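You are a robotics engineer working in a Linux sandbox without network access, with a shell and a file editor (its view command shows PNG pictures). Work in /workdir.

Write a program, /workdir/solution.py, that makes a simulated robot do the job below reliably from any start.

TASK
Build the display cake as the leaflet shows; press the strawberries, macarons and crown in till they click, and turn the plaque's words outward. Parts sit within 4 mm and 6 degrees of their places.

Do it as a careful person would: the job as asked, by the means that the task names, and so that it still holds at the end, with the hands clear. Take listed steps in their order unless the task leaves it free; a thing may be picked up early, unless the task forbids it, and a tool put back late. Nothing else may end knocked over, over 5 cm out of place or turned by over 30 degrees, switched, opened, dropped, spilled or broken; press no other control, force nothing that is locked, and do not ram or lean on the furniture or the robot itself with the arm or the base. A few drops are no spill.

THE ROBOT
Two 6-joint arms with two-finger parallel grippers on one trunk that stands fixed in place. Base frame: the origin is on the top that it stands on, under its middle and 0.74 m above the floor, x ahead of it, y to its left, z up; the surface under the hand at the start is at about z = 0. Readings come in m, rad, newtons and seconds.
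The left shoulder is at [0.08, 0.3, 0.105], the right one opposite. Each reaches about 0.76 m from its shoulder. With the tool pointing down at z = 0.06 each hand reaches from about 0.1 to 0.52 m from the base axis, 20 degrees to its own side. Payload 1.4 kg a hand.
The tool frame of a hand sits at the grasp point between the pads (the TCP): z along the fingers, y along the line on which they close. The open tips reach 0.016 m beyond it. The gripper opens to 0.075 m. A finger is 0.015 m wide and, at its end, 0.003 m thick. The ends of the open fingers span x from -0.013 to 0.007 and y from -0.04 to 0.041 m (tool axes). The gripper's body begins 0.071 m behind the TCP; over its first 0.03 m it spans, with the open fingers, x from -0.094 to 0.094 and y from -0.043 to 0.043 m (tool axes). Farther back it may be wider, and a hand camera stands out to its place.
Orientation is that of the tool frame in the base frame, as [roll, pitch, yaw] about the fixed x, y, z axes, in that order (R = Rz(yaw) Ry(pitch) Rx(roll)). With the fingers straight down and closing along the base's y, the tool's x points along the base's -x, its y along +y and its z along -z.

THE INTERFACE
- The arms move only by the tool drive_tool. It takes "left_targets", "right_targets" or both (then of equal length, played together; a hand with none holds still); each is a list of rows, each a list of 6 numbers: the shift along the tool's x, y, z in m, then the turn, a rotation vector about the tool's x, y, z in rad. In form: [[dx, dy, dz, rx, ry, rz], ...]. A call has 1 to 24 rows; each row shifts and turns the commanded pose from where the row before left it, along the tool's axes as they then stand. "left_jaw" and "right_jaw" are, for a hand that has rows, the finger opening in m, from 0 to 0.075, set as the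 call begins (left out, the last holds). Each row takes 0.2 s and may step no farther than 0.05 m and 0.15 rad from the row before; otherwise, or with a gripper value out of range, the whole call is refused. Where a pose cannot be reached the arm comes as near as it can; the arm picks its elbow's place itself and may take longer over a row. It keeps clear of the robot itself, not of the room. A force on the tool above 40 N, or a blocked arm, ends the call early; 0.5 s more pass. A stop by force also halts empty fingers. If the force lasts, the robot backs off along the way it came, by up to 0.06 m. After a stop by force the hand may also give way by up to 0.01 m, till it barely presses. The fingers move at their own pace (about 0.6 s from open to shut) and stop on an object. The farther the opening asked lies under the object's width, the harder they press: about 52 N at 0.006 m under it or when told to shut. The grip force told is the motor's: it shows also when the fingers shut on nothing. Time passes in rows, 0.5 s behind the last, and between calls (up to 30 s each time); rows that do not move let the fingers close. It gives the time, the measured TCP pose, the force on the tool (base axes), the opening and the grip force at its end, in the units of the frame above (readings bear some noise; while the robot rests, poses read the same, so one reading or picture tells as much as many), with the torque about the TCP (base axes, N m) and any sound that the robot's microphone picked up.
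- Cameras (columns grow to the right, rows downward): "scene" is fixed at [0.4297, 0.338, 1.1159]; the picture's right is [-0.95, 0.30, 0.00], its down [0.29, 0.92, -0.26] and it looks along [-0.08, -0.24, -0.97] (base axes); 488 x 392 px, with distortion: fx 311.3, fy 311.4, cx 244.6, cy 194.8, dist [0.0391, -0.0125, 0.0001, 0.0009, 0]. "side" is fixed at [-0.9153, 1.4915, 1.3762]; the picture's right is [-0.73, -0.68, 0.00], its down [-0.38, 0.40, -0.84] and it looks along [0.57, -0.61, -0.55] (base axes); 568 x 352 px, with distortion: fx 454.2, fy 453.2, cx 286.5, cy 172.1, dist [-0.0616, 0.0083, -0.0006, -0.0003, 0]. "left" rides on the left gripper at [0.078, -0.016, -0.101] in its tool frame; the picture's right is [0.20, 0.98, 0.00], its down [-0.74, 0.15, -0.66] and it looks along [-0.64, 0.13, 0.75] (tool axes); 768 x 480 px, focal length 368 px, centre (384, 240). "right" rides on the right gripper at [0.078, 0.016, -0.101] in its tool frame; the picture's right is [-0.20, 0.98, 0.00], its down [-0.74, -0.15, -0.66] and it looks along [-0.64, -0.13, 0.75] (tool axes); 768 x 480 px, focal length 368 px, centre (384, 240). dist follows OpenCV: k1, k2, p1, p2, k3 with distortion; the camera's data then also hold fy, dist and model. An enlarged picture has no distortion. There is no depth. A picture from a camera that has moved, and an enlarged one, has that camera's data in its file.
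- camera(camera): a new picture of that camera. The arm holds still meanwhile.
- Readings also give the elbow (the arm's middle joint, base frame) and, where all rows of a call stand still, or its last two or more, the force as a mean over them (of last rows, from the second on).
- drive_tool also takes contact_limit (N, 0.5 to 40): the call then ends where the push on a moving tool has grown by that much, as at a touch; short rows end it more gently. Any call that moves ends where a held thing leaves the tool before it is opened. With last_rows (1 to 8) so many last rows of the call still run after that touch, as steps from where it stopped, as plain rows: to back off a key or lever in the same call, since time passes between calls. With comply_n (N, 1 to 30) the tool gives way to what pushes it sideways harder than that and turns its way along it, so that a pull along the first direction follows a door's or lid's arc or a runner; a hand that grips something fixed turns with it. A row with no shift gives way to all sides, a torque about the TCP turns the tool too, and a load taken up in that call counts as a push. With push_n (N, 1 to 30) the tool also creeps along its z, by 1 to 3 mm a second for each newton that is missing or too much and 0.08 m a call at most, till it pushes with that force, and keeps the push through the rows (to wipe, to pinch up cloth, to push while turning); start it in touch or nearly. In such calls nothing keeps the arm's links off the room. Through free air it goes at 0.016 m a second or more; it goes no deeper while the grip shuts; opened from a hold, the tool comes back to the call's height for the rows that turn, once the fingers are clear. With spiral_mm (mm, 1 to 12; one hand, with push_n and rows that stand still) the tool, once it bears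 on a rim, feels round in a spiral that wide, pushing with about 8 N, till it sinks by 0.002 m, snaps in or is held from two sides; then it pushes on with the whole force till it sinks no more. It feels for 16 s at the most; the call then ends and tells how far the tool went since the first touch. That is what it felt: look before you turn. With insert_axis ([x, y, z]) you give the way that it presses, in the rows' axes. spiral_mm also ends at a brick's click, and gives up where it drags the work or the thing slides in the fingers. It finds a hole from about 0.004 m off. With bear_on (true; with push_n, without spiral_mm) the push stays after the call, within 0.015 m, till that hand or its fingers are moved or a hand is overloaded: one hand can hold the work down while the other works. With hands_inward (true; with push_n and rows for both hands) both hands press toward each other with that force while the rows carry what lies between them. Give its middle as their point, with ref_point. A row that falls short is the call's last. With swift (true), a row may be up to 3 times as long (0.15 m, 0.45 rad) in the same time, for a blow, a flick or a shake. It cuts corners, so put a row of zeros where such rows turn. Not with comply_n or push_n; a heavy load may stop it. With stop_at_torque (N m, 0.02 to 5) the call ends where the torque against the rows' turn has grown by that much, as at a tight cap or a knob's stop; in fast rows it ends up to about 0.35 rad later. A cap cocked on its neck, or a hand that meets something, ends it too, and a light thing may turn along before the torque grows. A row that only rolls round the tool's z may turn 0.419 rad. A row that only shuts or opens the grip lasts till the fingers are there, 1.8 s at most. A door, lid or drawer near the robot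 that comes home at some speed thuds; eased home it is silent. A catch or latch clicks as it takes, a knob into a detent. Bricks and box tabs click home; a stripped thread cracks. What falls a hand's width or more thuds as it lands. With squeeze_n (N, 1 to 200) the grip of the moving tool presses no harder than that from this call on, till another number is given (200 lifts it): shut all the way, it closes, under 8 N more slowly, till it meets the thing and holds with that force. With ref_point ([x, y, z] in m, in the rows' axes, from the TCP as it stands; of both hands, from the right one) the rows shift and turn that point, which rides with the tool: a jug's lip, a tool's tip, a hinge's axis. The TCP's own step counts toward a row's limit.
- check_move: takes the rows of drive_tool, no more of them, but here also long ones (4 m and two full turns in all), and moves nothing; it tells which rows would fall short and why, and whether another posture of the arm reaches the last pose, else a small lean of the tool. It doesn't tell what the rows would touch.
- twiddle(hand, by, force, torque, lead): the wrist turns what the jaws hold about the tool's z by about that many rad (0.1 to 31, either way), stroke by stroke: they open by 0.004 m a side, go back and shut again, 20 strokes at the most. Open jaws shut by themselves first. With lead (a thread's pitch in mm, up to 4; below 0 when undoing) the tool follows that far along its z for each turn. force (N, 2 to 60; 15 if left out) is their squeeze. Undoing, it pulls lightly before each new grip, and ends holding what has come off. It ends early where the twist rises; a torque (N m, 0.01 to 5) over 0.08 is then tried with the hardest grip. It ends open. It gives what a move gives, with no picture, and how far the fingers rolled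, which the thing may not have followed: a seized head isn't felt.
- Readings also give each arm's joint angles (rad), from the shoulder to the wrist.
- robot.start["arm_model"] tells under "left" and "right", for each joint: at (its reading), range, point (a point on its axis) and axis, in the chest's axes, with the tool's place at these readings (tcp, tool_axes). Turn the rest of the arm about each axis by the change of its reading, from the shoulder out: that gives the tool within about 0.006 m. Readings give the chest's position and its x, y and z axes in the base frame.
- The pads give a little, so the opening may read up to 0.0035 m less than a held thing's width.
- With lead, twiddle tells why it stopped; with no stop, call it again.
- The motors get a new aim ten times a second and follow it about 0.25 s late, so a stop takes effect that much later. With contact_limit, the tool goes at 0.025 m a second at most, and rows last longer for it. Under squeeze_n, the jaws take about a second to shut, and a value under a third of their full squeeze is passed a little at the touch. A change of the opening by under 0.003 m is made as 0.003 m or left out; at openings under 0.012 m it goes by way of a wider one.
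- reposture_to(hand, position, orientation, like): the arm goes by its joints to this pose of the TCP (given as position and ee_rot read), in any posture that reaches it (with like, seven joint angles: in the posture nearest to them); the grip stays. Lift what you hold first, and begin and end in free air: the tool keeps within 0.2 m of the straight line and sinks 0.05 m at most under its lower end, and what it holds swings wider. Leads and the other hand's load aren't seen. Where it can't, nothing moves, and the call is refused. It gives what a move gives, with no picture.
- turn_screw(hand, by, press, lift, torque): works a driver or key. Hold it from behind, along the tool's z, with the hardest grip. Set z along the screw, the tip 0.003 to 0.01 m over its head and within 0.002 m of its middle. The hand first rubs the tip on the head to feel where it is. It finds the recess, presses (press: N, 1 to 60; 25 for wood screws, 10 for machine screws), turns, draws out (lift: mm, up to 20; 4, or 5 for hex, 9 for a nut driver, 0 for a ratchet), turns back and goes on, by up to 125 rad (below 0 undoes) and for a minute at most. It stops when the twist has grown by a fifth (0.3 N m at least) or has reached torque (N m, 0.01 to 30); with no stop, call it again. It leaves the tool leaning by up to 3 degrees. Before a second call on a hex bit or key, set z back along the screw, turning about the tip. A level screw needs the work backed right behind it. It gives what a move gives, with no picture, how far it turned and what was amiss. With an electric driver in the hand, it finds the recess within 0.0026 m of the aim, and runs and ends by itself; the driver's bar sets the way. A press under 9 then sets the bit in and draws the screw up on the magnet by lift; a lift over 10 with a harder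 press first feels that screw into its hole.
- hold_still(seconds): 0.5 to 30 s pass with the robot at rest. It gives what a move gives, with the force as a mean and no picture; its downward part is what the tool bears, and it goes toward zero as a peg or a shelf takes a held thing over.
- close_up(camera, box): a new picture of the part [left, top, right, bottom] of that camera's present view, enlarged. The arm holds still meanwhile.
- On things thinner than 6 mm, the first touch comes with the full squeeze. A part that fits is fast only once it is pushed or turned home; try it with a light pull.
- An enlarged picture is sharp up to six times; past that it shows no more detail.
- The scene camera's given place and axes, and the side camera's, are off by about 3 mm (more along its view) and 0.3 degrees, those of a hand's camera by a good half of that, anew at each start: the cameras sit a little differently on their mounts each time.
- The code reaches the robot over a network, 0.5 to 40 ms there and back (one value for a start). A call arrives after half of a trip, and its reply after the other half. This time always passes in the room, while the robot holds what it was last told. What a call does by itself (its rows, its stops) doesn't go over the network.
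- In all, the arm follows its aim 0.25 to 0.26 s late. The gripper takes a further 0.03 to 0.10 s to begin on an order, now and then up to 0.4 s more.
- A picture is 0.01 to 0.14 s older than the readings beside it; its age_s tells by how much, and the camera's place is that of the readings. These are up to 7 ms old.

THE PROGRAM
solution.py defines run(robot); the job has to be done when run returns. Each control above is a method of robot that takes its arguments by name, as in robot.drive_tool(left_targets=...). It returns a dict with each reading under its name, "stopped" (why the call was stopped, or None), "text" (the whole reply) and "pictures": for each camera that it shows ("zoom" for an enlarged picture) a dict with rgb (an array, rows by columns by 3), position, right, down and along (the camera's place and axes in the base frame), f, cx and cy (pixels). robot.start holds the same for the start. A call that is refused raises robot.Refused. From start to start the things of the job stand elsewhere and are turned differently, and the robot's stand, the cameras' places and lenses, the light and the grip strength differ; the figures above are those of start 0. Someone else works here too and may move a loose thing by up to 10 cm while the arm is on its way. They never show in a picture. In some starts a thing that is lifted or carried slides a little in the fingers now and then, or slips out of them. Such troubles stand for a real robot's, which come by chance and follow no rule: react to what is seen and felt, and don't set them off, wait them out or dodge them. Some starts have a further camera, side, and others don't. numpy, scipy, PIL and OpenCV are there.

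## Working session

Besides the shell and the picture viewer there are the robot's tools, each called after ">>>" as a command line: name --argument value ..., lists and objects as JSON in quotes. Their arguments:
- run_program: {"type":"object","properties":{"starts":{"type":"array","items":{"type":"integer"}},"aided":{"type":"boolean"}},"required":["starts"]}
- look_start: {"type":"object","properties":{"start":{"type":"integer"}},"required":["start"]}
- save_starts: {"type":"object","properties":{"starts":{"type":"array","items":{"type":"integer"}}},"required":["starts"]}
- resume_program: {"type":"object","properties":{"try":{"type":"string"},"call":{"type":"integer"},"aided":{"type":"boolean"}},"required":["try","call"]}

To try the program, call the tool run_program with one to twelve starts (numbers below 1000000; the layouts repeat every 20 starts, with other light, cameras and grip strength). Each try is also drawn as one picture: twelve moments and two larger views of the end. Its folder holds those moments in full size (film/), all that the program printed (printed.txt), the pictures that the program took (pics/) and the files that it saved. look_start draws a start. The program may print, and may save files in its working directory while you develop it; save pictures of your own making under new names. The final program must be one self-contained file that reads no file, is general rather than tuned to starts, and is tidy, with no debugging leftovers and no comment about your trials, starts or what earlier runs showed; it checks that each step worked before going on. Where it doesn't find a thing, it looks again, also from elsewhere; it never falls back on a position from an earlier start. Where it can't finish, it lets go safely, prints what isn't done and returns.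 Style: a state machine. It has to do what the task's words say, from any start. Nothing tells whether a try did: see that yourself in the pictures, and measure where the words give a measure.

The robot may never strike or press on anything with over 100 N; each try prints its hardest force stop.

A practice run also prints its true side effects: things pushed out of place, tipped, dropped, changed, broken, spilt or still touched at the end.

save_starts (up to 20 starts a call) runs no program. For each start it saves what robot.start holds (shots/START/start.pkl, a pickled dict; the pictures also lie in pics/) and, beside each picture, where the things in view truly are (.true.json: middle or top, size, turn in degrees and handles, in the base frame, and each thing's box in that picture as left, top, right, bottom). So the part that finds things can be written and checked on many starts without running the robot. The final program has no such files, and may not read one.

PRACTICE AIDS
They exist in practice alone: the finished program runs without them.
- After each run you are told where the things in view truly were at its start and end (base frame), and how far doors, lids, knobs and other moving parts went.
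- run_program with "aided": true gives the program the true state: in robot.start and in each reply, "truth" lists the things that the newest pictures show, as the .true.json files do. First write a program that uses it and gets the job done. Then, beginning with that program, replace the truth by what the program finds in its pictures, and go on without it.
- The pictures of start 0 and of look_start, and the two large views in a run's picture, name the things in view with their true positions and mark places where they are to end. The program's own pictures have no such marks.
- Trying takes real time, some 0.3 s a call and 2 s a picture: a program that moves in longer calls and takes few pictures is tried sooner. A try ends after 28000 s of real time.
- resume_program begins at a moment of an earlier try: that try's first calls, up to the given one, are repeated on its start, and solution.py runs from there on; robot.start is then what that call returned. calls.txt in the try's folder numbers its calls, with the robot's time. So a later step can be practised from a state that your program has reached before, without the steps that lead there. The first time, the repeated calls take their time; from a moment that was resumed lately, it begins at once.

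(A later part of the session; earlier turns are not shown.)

>>> run_program --starts '[12,18]' --aided true

```text
start 12: the program ran to its end; ended at 109 s after 60 calls; force stops 0; side effects: model berry is still touched; picture: runs/009_start12/film.png
truly, at the start (base frame, m): display cake middle [0.378, -0.038, 0.039], turned -95.0 degrees; cake pillar middle [0.555, -0.3, 0.009], turned -95.0 degrees; cake pillar middle [0.272, -0.44, 0.046], turned 87.0 degrees; cake pillar middle [0.443, -0.529, 0.009], turned -54.0 degrees; cake pillar middle [0.396, -0.314, 0.046], turned 82.0 degrees; upper tier middle [0.295, -0.264, 0.051], turned 129.0 degrees; model candle middle [0.37, -0.387, 0.039], turned -95.0 degrees; model candle middle [0.326, -0.43, 0.039], turned -95.0 degrees; model candle middle [0.275, -0.379, 0.039], turned -95.0 degrees; model candle middle [0.231, -0.423, 0.039], turned -95.0 degrees; greeting plaque middle [0.326, 0.307, 0.03], turned -95.0 degrees; model strawberry middle [0.328, 0.224, 0.024], turned 30.0 degrees; model macaron middle [0.465, 0.335, 0.025], turned -47.0 degrees; model strawberry middle [0.361, 0.294, 0.023], turned 144.0 degrees; model macaron middle [0.527, 0.242, 0.025], turned -119.0 degrees; model strawberry middle [0.382, 0.427, 0.013], turned 61.0 degrees
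truly, at the end (base frame, m): display cake middle [0.378, -0.038, 0.039], turned -95.0 degrees; cake pillar middle [0.555, -0.3, 0.009], turned -95.0 degrees; cake pillar middle [0.272, -0.44, 0.046], turned 87.0 degrees; cake pillar middle [0.443, -0.529, 0.009], turned -54.0 degrees; cake pillar middle [0.396, -0.314, 0.046], turned 82.0 degrees; upper tier middle [0.295, -0.264, 0.051], turned 129.0 degrees; model candle middle [0.37, -0.387, 0.039], turned -95.0 degrees; model candle middle [0.326, -0.43, 0.039], turned -95.0 degrees; model candle middle [0.275, -0.379, 0.039], turned -95.0 degrees; model candle middle [0.231, -0.423, 0.039], turned -95.0 degrees; greeting plaque middle [0.326, 0.307, 0.03], turned -94.0 degrees; model strawberry middle [0.328, 0.224, 0.024], turned 30.0 degrees; model macaron middle [0.465, 0.335, 0.025], turned -47.0 degrees; model strawberry middle [0.375, -0.101, 0.08], turned -65.0 degrees; model macaron middle [0.527, 0.242, 0.025], turned -119.0 degrees; model strawberry middle [0.383, 0.427, 0.055], turned 61.0 degrees
89), ('pi', 2), ('pi', 1)]
[  61] calib left [ -9.  -3.  -1.  -1.  31.  42.   9.   1.  -2.   3. -13.  -1.   2.  -2.  -1.  -2.  -0.] [0.2 0.5 0.5 0.3 0.3 0.4] [249.3 235.3 195.4]
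[  61] PLAN strawberry 92 score -18.1 angle -70 tool tilt 22 0.1s
[  64] d001_look_strawberry q 0.44 sh 0.80 moved [-1.4  0.4  1.5] turned 15 TRUE err [-2.4  0.9  2.5] tilt 106/106
[  66] err [-1.  -2.2 -1.1  4.3  6.2 -0.3]
[  67] at grasp None [-0.5  1.1  0.8 -5.5 -0.8  1.4]
[  68] settled [ 0.  -0.4 -0.5  1.   0.3  0.2]
[  69] width 28.1 51.8 [0.9 0.1 2.3] [ 0.  -0.9 -0.9  2.4 -2.5  0.8]
[  71] lifted 28.1
[  71] d002_held_strawberry q 0.29 sh 0.45 moved [0.9 0.3 0.6] angle -70->-49 axis -0.8 TRUE err [-2.6  0.7 -0.5] tilt 86/106
[  71] place merit -1.374243188886009 tool tilt 49
[  79] d003_cake [ 0.1  0.2 -0.4  0.2  1.3  1.2]
[  79] d004_held_strawberry q 0.39 sh 0.59 moved [-0.7  0.5  2.7] angle -49->-52 axis -1.2 TRUE err [ 3.   0.5 -0.2] tilt 3/21
[  82] settle 2.2 [ 0.7  1.5 10.4] [-0.1  3.9  0. ]
[  83]   z 8 [-0.4 -0.7  9.6] [0.3 3.5 0.5] None ["left joints allow a turn about the tool's z of: [0.349, -3.665]"]
[  84]   z 5 [-0.3 -0.8  9.1] [0.5 0.7 1.6] None ["left joints allow a turn about the tool's z of: [0.349, -3.665]"]
[  84]   z 2 [-0.3 -0.9  9. ] [ 0.8 -1.6  3.1] None ["left joints allow a turn about the tool's z of: [0.349, -3.665]"]
[  85]   z -1 [-0.2 -0.8  8.8] [ 1.  -2.   4.3] None ["left joints allow a turn about the tool's z of: [0.349, -3.665]"]
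[  86]   z -4 [ 0.1 -0.8  8.4] [-0.7 -1.1  4.2] None ["left joints allow a turn about the tool's z of: [0.349, -3.665]"]
[  87]   z -7 [ 0.5 -0.4  8.4] [-0.4 -0.5  4.7] None ["left joints allow a turn about the tool's z of: [0.349, -3.665]"]
[  87]   z -10 [ 0.8 -0.2  8.2] [-1.4 -1.6  5.2] None ["left joints allow a turn about the tool's z of: [0.349, -3.665]"]
[  88]   z -14 [ 0.7 -0.   8.2] [-0.4  0.3  5.8] None ["left joints allow a turn about the tool's z of: [0.349, -3.665]"]
[  89] opened [-2.1 -2.3 -6.3] [0.1 0.6 1.6]
[  91] d005_look_strawberry NONE
[  91] PLAN strawberry 106 score -5.5 angle 70 tool tilt 36 0.1s
[ 103] d006_look_strawberry q 0.65 sh 0.90 moved [-1.1 -0.4  3.6] turned 6 TRUE err [-1.4  0.4  4.5] tilt 100/106
[ 104] err [ 0.5  0.4 -3.1 -6.8  7.2  0.5]
[ 106] at grasp None [ 0.3  0.1  3.7  6.8 -8.5  1.8]
[ 106] settled [-0.6 -0.2 -0.1  1.9 -2.3 -4.6]
[ 107] width 28.1 51.8 [-1.6 -1.5  0.9] [-0.6 -0.1  0.   2.3 -3.8 -7.6]
[ 109] lifted 28.1
[ 109] d007_held_strawberry NONE
[ 109] TROUBLE lost

start 18: the program ran to its end; ended at 62 s after 29 calls; force stops 0; side effects: model berry is still touched; picture: runs/009_start18/film.png
truly, at the start (base frame, m): display cake middle [0.365, -0.012, 0.039], turned -84.0 degrees; cake pillar middle [0.593, -0.319, 0.01], turned -70.0 degrees; cake pillar middle [0.492, -0.304, 0.046], turned 14.0 degrees; cake pillar middle [0.5, -0.477, 0.009], turned -164.0 degrees; cake pillar middle [0.461, -0.348, 0.046], turned 16.0 degrees; upper tier middle [0.351, -0.26, 0.051], turned -84.0 degrees; model candle middle [0.421, -0.356, 0.039], turned -84.0 degrees; model candle middle [0.386, -0.407, 0.039], turned -84.0 degrees; model candle middle [0.327, -0.366, 0.039], turned -84.0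 degrees; model candle middle [0.292, -0.417, 0.039], turned -84.0 degrees; greeting plaque middle [0.25, 0.318, 0.03], turned -84.0 degrees; model strawberry middle [0.286, 0.272, 0.024], turned 107.0 degrees; model macaron middle [0.359, 0.396, 0.025], turned -165.0 degrees; model strawberry middle [0.174, 0.214, 0.013], turned -7.0 degrees; model macaron middle [0.426, 0.318, 0.027], turned -84.0 degrees; model strawberry middle [0.353, 0.247, 0.034], turned -84.0 degrees
truly, at the end (base frame, m): display cake middle [0.365, -0.012, 0.039], turned -84.0 degrees; cake pillar middle [0.593, -0.319, 0.01], turned -70.0 degrees; cake pillar middle [0.492, -0.304, 0.046], turned 14.0 degrees; cake pillar middle [0.5, -0.477, 0.009], turned -164.0 degrees; cake pillar middle [0.461, -0.348, 0.046], turned 16.0 degrees; upper tier middle [0.351, -0.26, 0.051], turned -84.0 degrees; model candle middle [0.421, -0.356, 0.039], turned -84.0 degrees; model candle middle [0.386, -0.407, 0.039], turned -84.0 degrees; model candle middle [0.327, -0.366, 0.039], turned -84.0 degrees; model candle middle [0.292, -0.417, 0.039], turned -84.0 degrees; greeting plaque middle [0.249, 0.325, 0.03], turned -83.0 degrees; model strawberry middle [0.286, 0.272, 0.024], turned 107.0 degrees; model macaron middle [0.359, 0.396, 0.025], turned -165.0 degrees; model strawberry middle [0.172, 0.213, 0.058], turned -10.0 degrees; model macaron middle [0.426, 0.318, 0.027], turned -84.0 degrees; model strawberry middle [0.353, 0.247, 0.034], turned -84.0 degrees
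[   8] survey {'candle': 4} cake [390.4 -15.5] tilts [('st', 91), ('st', 3), ('st', 108), ('st', 91), ('ma', 35), ('ma', 34), ('ma', 40), ('ma', 39), ('cr', 6), ('pi', 88), ('pi', 88), ('pi', 2), ('pi', 2)]
[  50] calib left [-21.  -2.  -3.   0.  40. -29.   4.  -5.  -1.   0.  -9.  -2.   1.   2.   0.  -1.  -0.] [0.3 0.3 0.5 0.8 0.4 0.5] [231.4 223.3 194.6]
[  50] PLAN strawberry 91 score -8.9 angle 80 tool tilt 11 0.2s
[  55] d001_look_strawberry q 0.73 sh 0.80 moved [-1.7  0.2  3.6] turned 18 TRUE err [-1.2  1.   4.8] tilt 105/106
[  57] err [ 1.1  1.1 -0.  -0.4  0.1 -3. ]
[  59] at grasp None [-1.7 -0.5 -0.1  2.1  1.3  1. ]
[  59] settled [ 0.5 -0.1 -0.4 -3.1 -0.2 -3.6]
[  61] width 27.6 51.9 [-2.7 -0.8  1.4] [ 2.   0.1 -0.1 -4.7 -2.4 -3.3]
[  62] lifted 27.6
[  62] d002_held_strawberry NONE
[  62] TROUBLE lost
```

```bash
cd /workdir && wc -l src/*.py dev/debug.py dev/exp1.py && ls runs/ && ls runs/009_start12
```

```text
  213 src/a_geometry.py
  195 src/b_shapes.py
  408 src/c_vision.py
  194 src/d_world.py
  241 src/e_arms.py
  148 src/f_planning.py
  169 src/g_looking.py
   80 dev/debug.py
   53 dev/exp1.py
 1701 total
002_start8
003_start8
004_start8
005_start0
005_start1
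005_start2
005_start3
005_start4
005_start5
005_start6
005_start7
005_start8
005_start9
006_start10
006_start11
006_start12
006_start13
006_start14
006_start15
006_start16
006_start17
006_start18
006_start19
007_start0
007_start4
007_start8
008_start8
009_start12
009_start18
calls.txt
d001_look_strawberry.jpg
d001_look_strawberry.pkl
d002_held_strawberry.jpg
d002_held_strawberry.pkl
d003_cake.jpg
d003_cake.pkl
d004_held_strawberry.jpg
d004_held_strawberry.pkl
d005_look_strawberry.jpg
d005_look_strawberry.pkl
d006_look_strawberry.jpg
d006_look_strawberry.pkl
d007_held_strawberry.jpg
d007_held_strawberry.pkl
film
film.png
log.txt
pics
printed.txt
solution.py
```

```bash
cd /workdir && cat src/a_geometry.py src/b_shapes.py
```

```text
import itertools

import cv2
import numpy as np
from scipy import ndimage
from scipy.optimize import least_squares
from scipy.sparse.csgraph import dijkstra
from scipy.spatial import ConvexHull
from scipy.spatial.distance import cdist
from scipy.spatial.transform import Rotation

# ---------------------------------------------------------------- geometry

UP = np.array([0.0, 0.0, 1.0])
HANDS = ("left", "right")
SIDE = {"left": 1.0, "right": -1.0}
OTHER = {"left": "right", "right": "left"}


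def rot(axis, angle):
    """Rotation matrices about a coordinate axis; angle may be an array."""
    angle = np.asarray(angle, float)
    i, j = (axis + 1) % 3, (axis + 2) % 3
    R = np.zeros(angle.shape + (3, 3))
    R[..., axis, axis] = 1
    R[..., i, i] = R[..., j, j] = np.cos(angle)
    R[..., j, i] = np.sin(angle)
    R[..., i, j] = -np.sin(angle)
    return R


def frame(R=np.eye(3), p=np.zeros(3)):
    R, p = np.asarray(R, float), np.asarray(p, float)
    T = np.zeros(np.broadcast_shapes(R.shape[:-2], p.shape[:-1]) + (4, 4))
    T[..., :3, :3], T[..., :3, 3], T[..., 3, 3] = R, p, 1
    return T


def inverse(T):
    Rt = np.swapaxes(T[..., :3, :3], -1, -2)
    return frame(Rt, -(Rt @ T[..., :3, 3:])[..., 0])


def apply(T, points):
    """Points (n, 3) or one point, carried by one pose or by a stack of poses."""
    points = np.asarray(points, float)
    if points.ndim == 1:
        return T[..., :3, :3] @ points + T[..., :3, 3]
    return points @ np.swapaxes(T[..., :3, :3], -1, -2) + T[..., None, :3, 3]


def shifted(T, step):
    """Poses moved by a step given in base axes."""
    T = T.copy()
    T[..., :3, 3] += step
    return T


def unit(v):
    v = np.asarray(v, float)
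    return v / np.maximum(np.linalg.norm(v, axis=-1, keepdims=True), 1e-12)


def turn(rotvec):
    return Rotation.from_rotvec(np.array(rotvec, float)).as_matrix()


def rotvec(R):
    return Rotation.from_matrix(R).as_rotvec()


def angle_between(a, b):
    return np.arccos(np.clip(np.sum(unit(a) * unit(b), axis=-1), -1, 1))


def swing(a, b):
    """The smallest rotation that takes direction a to direction b."""
    axis = np.cross(a, b)
    if np.linalg.norm(axis) < 1e-9:
        axis = np.cross(a, [0.6, 0.8, 0.01])
    return turn(unit(axis) * angle_between(a, b))


def axis_frame(position, axis):
    return frame(swing(UP, axis), position)


def nudged(T, x):
    """A pose shifted by x[:3] and turned about its own origin by x[3:], both in outer axes."""
    return frame(turn(x[3:6]) @ T[:3, :3], T[:3, 3] + x[:3])


def difference(A, B):
    """The six numbers that nudge pose B onto pose A."""
    return np.r_[A[:3, 3] - B[:3, 3], rotvec(A[:3, :3] @ B[:3, :3].T)]


def yaw_of(T):
    return np.arctan2(T[1, 0], T[0, 0])


def ring(radius, count, start=0.0, z=0.0):
    a = start + 2 * np.pi * np.arange(count) / count
    return np.c_[radius * np.cos(a), radius * np.sin(a), np.full(count, z)]


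# ---------------------------------------------------------------- kinematics
# Joint vectors are (yaw, shoulder, elbow, wrist pitch, wrist yaw, roll), alike for both arms.

UPPER_ARM, FOREARM, WRIST_LINK = 0.264, np.array([0.245, 0.0, 0.06]), 0.074
WRIST_IN_TOOL = np.array([-0.044, 0.0, -0.1663])
TOOL_AT_ZERO = np.array([[0.0, 0, 1], [0, 1, 0], [-1, 0, 0]])
JOINT_LOW = np.array([-2.2, -1.535, 0.035, -1.535, -1.535, -2.059])
JOINT_HIGH = np.array([2.2, 2.059, 3.054, 1.535, 1.535, 2.059])


def arm_base(hand):
    return np.array([0.06, 0.3 * SIDE[hand], 0.105])


def link_frames(hand, q):
    """Frames of the upper arm, the forearm, the wrist link and the tool."""
    q = np.asarray(q, float)
    yaw = rot(2, q[..., 0])
    upper = frame(yaw @ rot(1, q[..., 1]), arm_base(hand) + yaw @ [0.02, 0, 0])
    fore = frame(yaw @ rot(1, q[..., 1] + q[..., 2] - np.pi / 2), apply(upper, [0, 0, UPPER_ARM]))
    wrist = frame(fore[..., :3, :3] @ rot(1, q[..., 3]), apply(fore, FOREARM))
    R = wrist[..., :3, :3] @ rot(2, q[..., 4]) @ rot(0, q[..., 5]) @ TOOL_AT_ZERO
    return upper, fore, wrist, frame(R, apply(wrist, [WRIST_LINK, 0, 0]) - R @ WRIST_IN_TOOL)


def forward(hand, q):
    return link_frames(hand, q)[3]


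def joints_for(hand, T):
    """Joint vectors for tool poses; NaN where the pose is out of reach."""
    R = T[..., :3, :3]
    w = T[..., :3, 3] + R @ WRIST_IN_TOOL - arm_base(hand)
    yaw = np.arctan2(w[..., 1], w[..., 0])
    M = rot(2, -yaw) @ R @ TOOL_AT_ZERO.T
    pitch = np.arctan2(-M[..., 2, 0], M[..., 0, 0])
    r = np.hypot(w[..., 0], w[..., 1]) - 0.02 - WRIST_LINK * np.cos(pitch)
    z = w[..., 2] + WRIST_LINK * np.sin(pitch)
    chord = np.linalg.norm(FOREARM)
    c = (r * r + z * z - UPPER_ARM ** 2 - chord ** 2) / (2 * UPPER_ARM * chord)
    bend = np.arccos(np.where(np.abs(c) < 1, c, np.nan))
    shoulder = np.arctan2(r, z) - np.arctan2(chord * np.sin(bend), UPPER_ARM + chord * np.cos(bend))
    elbow = bend + np.arctan2(FOREARM[2], FOREARM[0])
    return np.stack([yaw, shoulder, elbow, pitch - shoulder - elbow + np.pi / 2,
                     np.arcsin(np.clip(M[..., 1, 0], -1, 1)), np.arctan2(-M[..., 1, 2], M[..., 1, 1])], -1)


def joint_room(q):
    """The least distance (rad) from a joint's end, a stretched elbow or the wrist's singularity."""
    room = np.minimum(q - JOINT_LOW, JOINT_HIGH - q)
    room[..., 2] = np.minimum(room[..., 2], q[..., 2] - 0.5)
    room[..., 4] -= 0.2
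    return np.nan_to_num(room.min(-1), nan=-1.0)


def read_joints(reply, hand):
    j, s = reply[hand + "_joint angles"], SIDE[hand]
    return np.array([-s * j[0], j[1], j[3], j[4], s * (j[5] - np.pi / 2), -s * j[6]])


def read_tool(reply, hand):
    return frame(Rotation.from_euler("xyz", reply[hand + "_ee_rot"]).as_matrix(), reply[hand + "_position"])


# ---------------------------------------------------------------- the robot's shape, as spheres

# Along the finger: z, least x, most x, thickness.
FINGER_OUTLINE = np.array([[15.5, -5, 7, 3], [0, -17, 7, 5], [-10, -25, 7, 7], [-20, -34, 7, 11], [-30, -44, 7, 15],
                           [-40, -56, 7, 20], [-50, -76, 8, 25], [-56, -95, 8, 28], [-71, -95, 8, 28]]) / 1000


def finger_spheres():
    """Spheres (x, y, z, radius) filling one finger whose pad is the plane y = 0."""
    spheres = []
    for z in np.array([14, 11, 7.5, 3.5, -1, -6, -12, -19, -27, -36, -46, -60]) / 1000:
        low, high, thick = (np.interp(-z, -FINGER_OUTLINE[:, 0], FINGER_OUTLINE[:, k]) for k in (1, 2, 3))
        r = thick / 2
        count = int(np.clip(np.ceil((high - low - thick) / max(1.3 * thick, 0.005)) + 1, 3, 5))
        spheres += [(x, r, z, r * 1.1) for x in np.linspace(low + r, high - r, count)]
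    return np.array(spheres)


FINGER = finger_spheres()
PALM = np.array([(x, y, -0.078, 0.016) for x in (-0.081, -0.056, -0.031, -0.005) for y in (-0.03, 0, 0.03)]
                + [(-0.044, 0, z, 0.033) for z in (-0.103, -0.135, -0.166)] + [(-0.078, 0, -0.098, 0.02)])


def hand_spheres(hand, opening):
    y = -0.016 * SIDE[hand]
    stalk = [(x, y * (x + 0.044) / 0.129, -0.122 + 0.11 * x, 0.009) for x in (-0.005, 0.012, 0.029, 0.046, 0.063)]
    finger = FINGER + [0, opening / 2, 0, 0]
    return np.vstack([finger, finger * [1, -1, 1, 1], PALM, stalk, [(0.085, 1.1 * y, -0.11, 0.019)]])


LINK_SPHERES = (np.array([(0, 0, z, r) for z, r in ((0.09, 0.04), (0.15, 0.04), (0.21, 0.045), (0.264, 0.052))]),
                np.array([(x, 0, 0.06, r) for x, r in ((0.02, 0.048), (0.08, 0.04), (0.135, 0.036), (0.19, 0.036),
                                                      (0.245, 0.042))]),
                np.array([(0.03, 0, 0.035, 0.035), (0.074, 0, 0.05, 0.042)]))


def arm_spheres(hand, q, opening, load=None):
    """Centres (..., n, 3) and radii of the hand, its load and, last, the links."""
    frames = link_frames(hand, q)
    carried = hand_spheres(hand, opening) if load is None else np.vstack([hand_spheres(hand, opening), load])
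    groups = [(frames[3], carried)] + list(zip(frames, LINK_SPHERES))
    return (np.concatenate([apply(T, s[:, :3]) for T, s in groups], -2),
            np.concatenate([s[:, 3] for _, s in groups]))


# ---------------------------------------------------------------- shapes of the things
# A shape is a list of convex pieces, each of one colour. Dimensions are in millimetres here.

COLOURS = WHITE, RED, GREEN, BLUE, PINK, BROWN, GOLD, SPONGE, PLYWOOD, TABLE, DARK, UNKNOWN = range(12)


class Shape:
    """Convex pieces, with what is needed to cast rays at them and to trace their outlines."""

    def __init__(self, pieces, spacing=0.0015):
        self.pieces, edges = [], []
        for index, (points, colour) in enumerate(pieces):
            points = np.asarray(points, float) / 1000
            hull = ConvexHull(points)
            planes = hull.equations[np.unique(hull.equations.round(6), axis=0, return_index=True)[1]]
            centre = points.mean(0)
            self.pieces.append((points, planes, centre, np.linalg.norm(points - centre, axis=1).max(), colour))
            face, corner = np.nonzero(hull.neighbors > np.arange(len(hull.simplices))[:, None])
            n1, n2 = hull.equations[face, :3], hull.equations[hull.neighbors[face, corner], :3]
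            a, b = (points[hull.simplices[face, (corner + k) % 3]] for k in (1, 2))
            for i in np.nonzero(np.sum(n1 * n2, 1) < 1 - 1e-7)[0]:
                count = int(np.ceil(np.linalg.norm(b[i] - a[i]) / spacing))
                step = (b[i] - a[i]) / count
                edges += [np.r_[a[i] + (k + 0.5) * step, step, n1[i], n2[i], index] for k in range(count)]
        edges = np.array(edges)
        self.edge_at, self.edge_step, self.edge_n1, self.edge_n2 = (edges[:, k:k + 3] for k in (0, 3, 6, 9))
        self.edge_piece = edges[:, 12].astype(int)
        self.colours = np.array([piece[4] for piece in self.pieces])
        self.piece_centres = np.array([piece[2] for piece in self.pieces])
        self.points = np.vstack([piece[0] for piece in self.pieces])
        self.centre = (self.points.min(0) + self.points.max(0)) / 2
        self.radius = np.linalg.norm(self.points - self.centre, axis=1).max()

    def cast(self, origin, directions):
        """For unit rays in the shape's frame: the distance to the first piece met, and its index."""
        nearest, which = np.full(len(directions), np.inf), np.full(len(directions), -1)
        for index, (_, planes, centre, radius, _) in enumerate(self.pieces):
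            offset = centre - origin
            rays = np.nonzero((directions @ offset) ** 2 > offset @ offset - radius ** 2)[0]
            if not len(rays):
                continue
            slope = directions[rays] @ planes[:, :3].T
            t = -(planes[:, :3] @ origin + planes[:, 3]) / np.where(np.abs(slope) < 1e-9, 1e-9, slope)
            enter, leave = np.where(slope < 0, t, -np.inf).max(1), np.where(slope >= 0, t, np.inf).min(1)
            hit = (enter < leave) & (enter > 0) & (enter < nearest[rays])
            nearest[rays[hit]], which[rays[hit]] = enter[hit], index
        return nearest, which


def lathe(profile, sides=24, at=(0, 0)):
    """Corner points of a solid of revolution, from (radius, z) pairs."""
    grow = np.pi / sides / np.sin(np.pi / sides)
    return np.vstack([ring(r * grow, sides, 0, z) for r, z in profile]) + [at[0], at[1], 0]


def drum(radius, low, high, sides=24, at=(0, 0)):
    return lathe([(radius, low), (radius, high)], sides, at)


def prism(radius, sides, start, low, high, at=(0, 0)):
    return np.vstack([ring(radius, sides, start, z) for z in (low, high)]) + [at[0], at[1], 0]


def block(x, y, z):
    return np.array([(a, b, c) for a in x for b in y for c in z], float)


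def rosette(radius, low, high, colour, at=(0, 0)):
    return [(prism(radius, 4, start, low, high, at), colour) for start in (0, np.pi / 4)]


def hole(radius, z, at=(0, 0)):
    return drum(radius, z - 0.5, z + 0.02, 16, at), DARK


def layers(radius, z):
    """A round cake: sponge, cream, jam, cream, sponge and icing, between the heights z."""
    pieces = [(drum(radius - 0.8, z[k], z[k + 1], 56), colour) for k, colour in enumerate((SPONGE, WHITE, RED, WHITE, SPONGE))]
    return pieces + [(lathe([(radius, z[5]), (radius, z[6] - 1.5), (radius - 1.5, z[6])], 56), WHITE)]


CAKE_TOP, ROSETTE_TOP, SOCKET_TOP, HOLDER_TOP, HOLDER_X = 66.0, 78.0, 75.6, 17.0, -142.2
CHOCOLATE_ROSETTES, CREAM_ROSETTES, GOLD_SOCKETS = ring(77, 4), ring(77, 4, np.pi / 4), ring(36, 4, np.pi / 4)


def cake_shape():
    """The cake's frame stands on the table under its middle, with x pointing away from the plaque's holder."""
    pieces = [(block((-160, 110), (-120, 120), (0, 8)), GOLD),
              (block((HOLDER_X - 8, HOLDER_X + 8), (-32.8, 32.8), (8, HOLDER_TOP)), WHITE)]
    pieces += layers(100, (8, 24.5, 30, 32, 37.5, 54.5, CAKE_TOP))
    for at in CHOCOLATE_ROSETTES:
        pieces += rosette(14.2, CAKE_TOP, ROSETTE_TOP, BROWN, at)
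    for at in CREAM_ROSETTES:
        pieces += rosette(14.2, CAKE_TOP, ROSETTE_TOP, WHITE, at)
    for at in GOLD_SOCKETS:
        pieces.append((drum(10.5, CAKE_TOP, SOCKET_TOP, 24, at), GOLD))
    return Shape(pieces, 0.003)


CAKE = cake_shape()


BOARD_TOP, BOSS_TOP = 10.0, 20.0
SMALL_BOSSES = [(70, 390), (70, 325), (70, 261), (70, 197), (-10, 387), (-10, 324), (-10, 261), (-10, 199), (-106, 222)]
PILLAR_BOSSES = [(80, -197), (80, -260), (80, -322), (80, -385)]
CANDLE_BOSSES = [(-140, -395.5), (-100, -348.5), (-45, -395.5), (-5, -348.5)]
PLAQUE_RACK = (-105, 340)


def station_shape():
    """The table with its two parts boards. The frame lies between the boards, with x towards the leaflet."""
    pieces = [(block((-330, 333), (-525, 525), (-20, 0)), TABLE)]
    pieces += [(block((-166, 114), (160 * s, 420 * s), (0, BOARD_TOP)), PLYWOOD) for s in (1, -1)]
    for places, bore in ((SMALL_BOSSES, 3.5), (PILLAR_BOSSES, 5.5)):
        for at in places:
            pieces += [(drum(11, BOARD_TOP, BOSS_TOP, 16, at), PLYWOOD), hole(bore, BOSS_TOP, at)]
    pieces.append((np.vstack([block((x, x + 3), (100, 520), (z,)) for x, z in ((134, 1), (287, 271))]), WHITE))
    return Shape(pieces, 0.004)


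STATION = station_shape()

TIER_TOP, KNOB_TOP, PINK_TOP, PINK_ROSETTES = 52.0, 81.0, 66.0, ring(35, 4, np.pi / 4)


def tier_pieces():
    pieces = [(drum(56, 9, 12, 48), GOLD)] + layers(50, (12, 23, 26.5, 28.5, 32, 43, TIER_TOP))
    pieces += rosette(15, TIER_TOP, KNOB_TOP, WHITE) + [hole(3.2, KNOB_TOP)]
    return pieces + [(drum(8.6, TIER_TOP, PINK_TOP, 12, at), PINK) for at in PINK_ROSETTES]


def peg(radius, length):
    return lathe([(radius - 0.9, -length), (radius, 0.9 - length), (radius, 0)], 16), WHITE


def pillar_pieces():
    lower = [peg(5, 8), (drum(9, 0, 4), WHITE)]
    return lower + [(drum(7.2, 4, 51, 16), WHITE)] + [(p * [1, 1, -1] + [0, 0, 55], c) for p, c in lower]


def macaron_pieces():
    shell = lathe([(11.5, 0), (17.5, 3), (19, 6), (18.7, 8)], 32)
    return [peg(3, 8.5), (shell, GREEN), (drum(17.5, 8, 13.5, 32), WHITE), (shell * [1, 1, -1] + [0, 0, 21.5], GREEN)]


class Kind:
    """A sort of part. Its frame has z along its axis and the origin on the face that it is seated on.

    drums: (radius, low, high) of the cylinders that enclose it.
    grips: (z, width) of the places where the fingers may pinch it.
    rests: the tilts, in degrees, at which it can lie or stand by itself.
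    """

    def __init__(self, name, pieces, colour, drums, grips, rests, count=4, period=0.0, reversible=False):
        self.name, self.shape, self.colour, self.count = name, Shape(pieces), colour, count
        self.drums, self.grips, self.rests = np.array(drums) / 1000, np.array(grips) / 1000, np.radians(rests)
        self.period, self.reversible = period, reversible
        self.low, self.high = self.shape.points[:, 2].min(), self.shape.points[:, 2].max()


STRAWBERRY = Kind("strawberry", [peg(3, 9), (lathe([(9, 0), (13.3, 2.5), (14.5, 6), (14.6, 9), (13.7, 15), (11, 23),
                                                    (7.5, 29), (3.5, 33), (0.5, 34)]), RED)],
                  RED, [(3, -9, 0), (14.6, 0, 17), (12, 17, 26), (8, 26, 34)], [(9, 29)], (0, 90, 107))
MACARON = Kind("macaron", macaron_pieces(), GREEN, [(3, -8.5, 0), (19, 0, 21.5)], [(11, 38)],
               (0, 38, 90, 155, 180))
PILLAR = Kind("pillar", pillar_pieces(), WHITE, [(5, -8, 63), (7.5, 0, 55), (9, 0, 4), (9, 51, 55)],
              [(28, 15), (36, 15), (42, 15)], (0, 88), reversible=True)
TIER = Kind("tier", tier_pieces(), PINK, [(56, 0, 12), (50, 12, TIER_TOP), (15, TIER_TOP, KNOB_TOP)], [(70, 28)], (0,),
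            count=1, period=np.pi / 2)
CROWN = Kind("crown", [peg(3, 9), (drum(13, 0, 11), GOLD), (lathe([(13.5, 11), (15.5, 15), (15.5, 18)]), GOLD)],
             GOLD, [(3, -9, 0), (13, 0, 11), (16.5, 11, 23)], [(13, 31)], (0, 45, 90, 180), count=1)
CANDLE = Kind("candle", [(lathe([(2.8, 0), (3.6, 1), (3.6, 48), (2, 52)], 16), BLUE), (drum(0.6, 52, 57, 6), WHITE)],
              BLUE, [(3.8, 0, 57)], [(34, 7), (40, 7)], (0, 90))
PLAQUE = Kind("plaque", [(block((-3, 3), (-28, 28), (0, 40)), BROWN)], BROWN, [(28, 0, 40)], [(28, 6)], (0, 90),
              count=1, period=np.pi)
KINDS = (STRAWBERRY, MACARON, PILLAR, TIER, CROWN, CANDLE, PLAQUE)


def finger_shape():
    pieces = []
    for rows in (FINGER_OUTLINE[:4], FINGER_OUTLINE[3:6], FINGER_OUTLINE[5:7], FINGER_OUTLINE[6:]):
        pieces.append((np.vstack([block((low, high), (0, thick), (z,)) for z, low, high, thick in rows * 1000]), DARK))
    return pieces


FINGER_SHAPES = (Shape(finger_shape(), 0.003), Shape([(p * [1, -1, 1], c) for p, c in finger_shape()], 0.003))
PALM_SHAPE = Shape([(block((-95, 9), (-66, 66), (-90, -64)), DARK), (drum(30, -200, -90, 12, (-44, 0)), DARK)], 0.02)


def hand_bodies(tool, opening):
    """The hand as (shape, pose) pairs."""
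    return [(shape, tool @ frame(p=[0, sign * opening / 2, 0])) for shape, sign in zip(FINGER_SHAPES, (1, -1))] + [
        (PALM_SHAPE, tool)]
```

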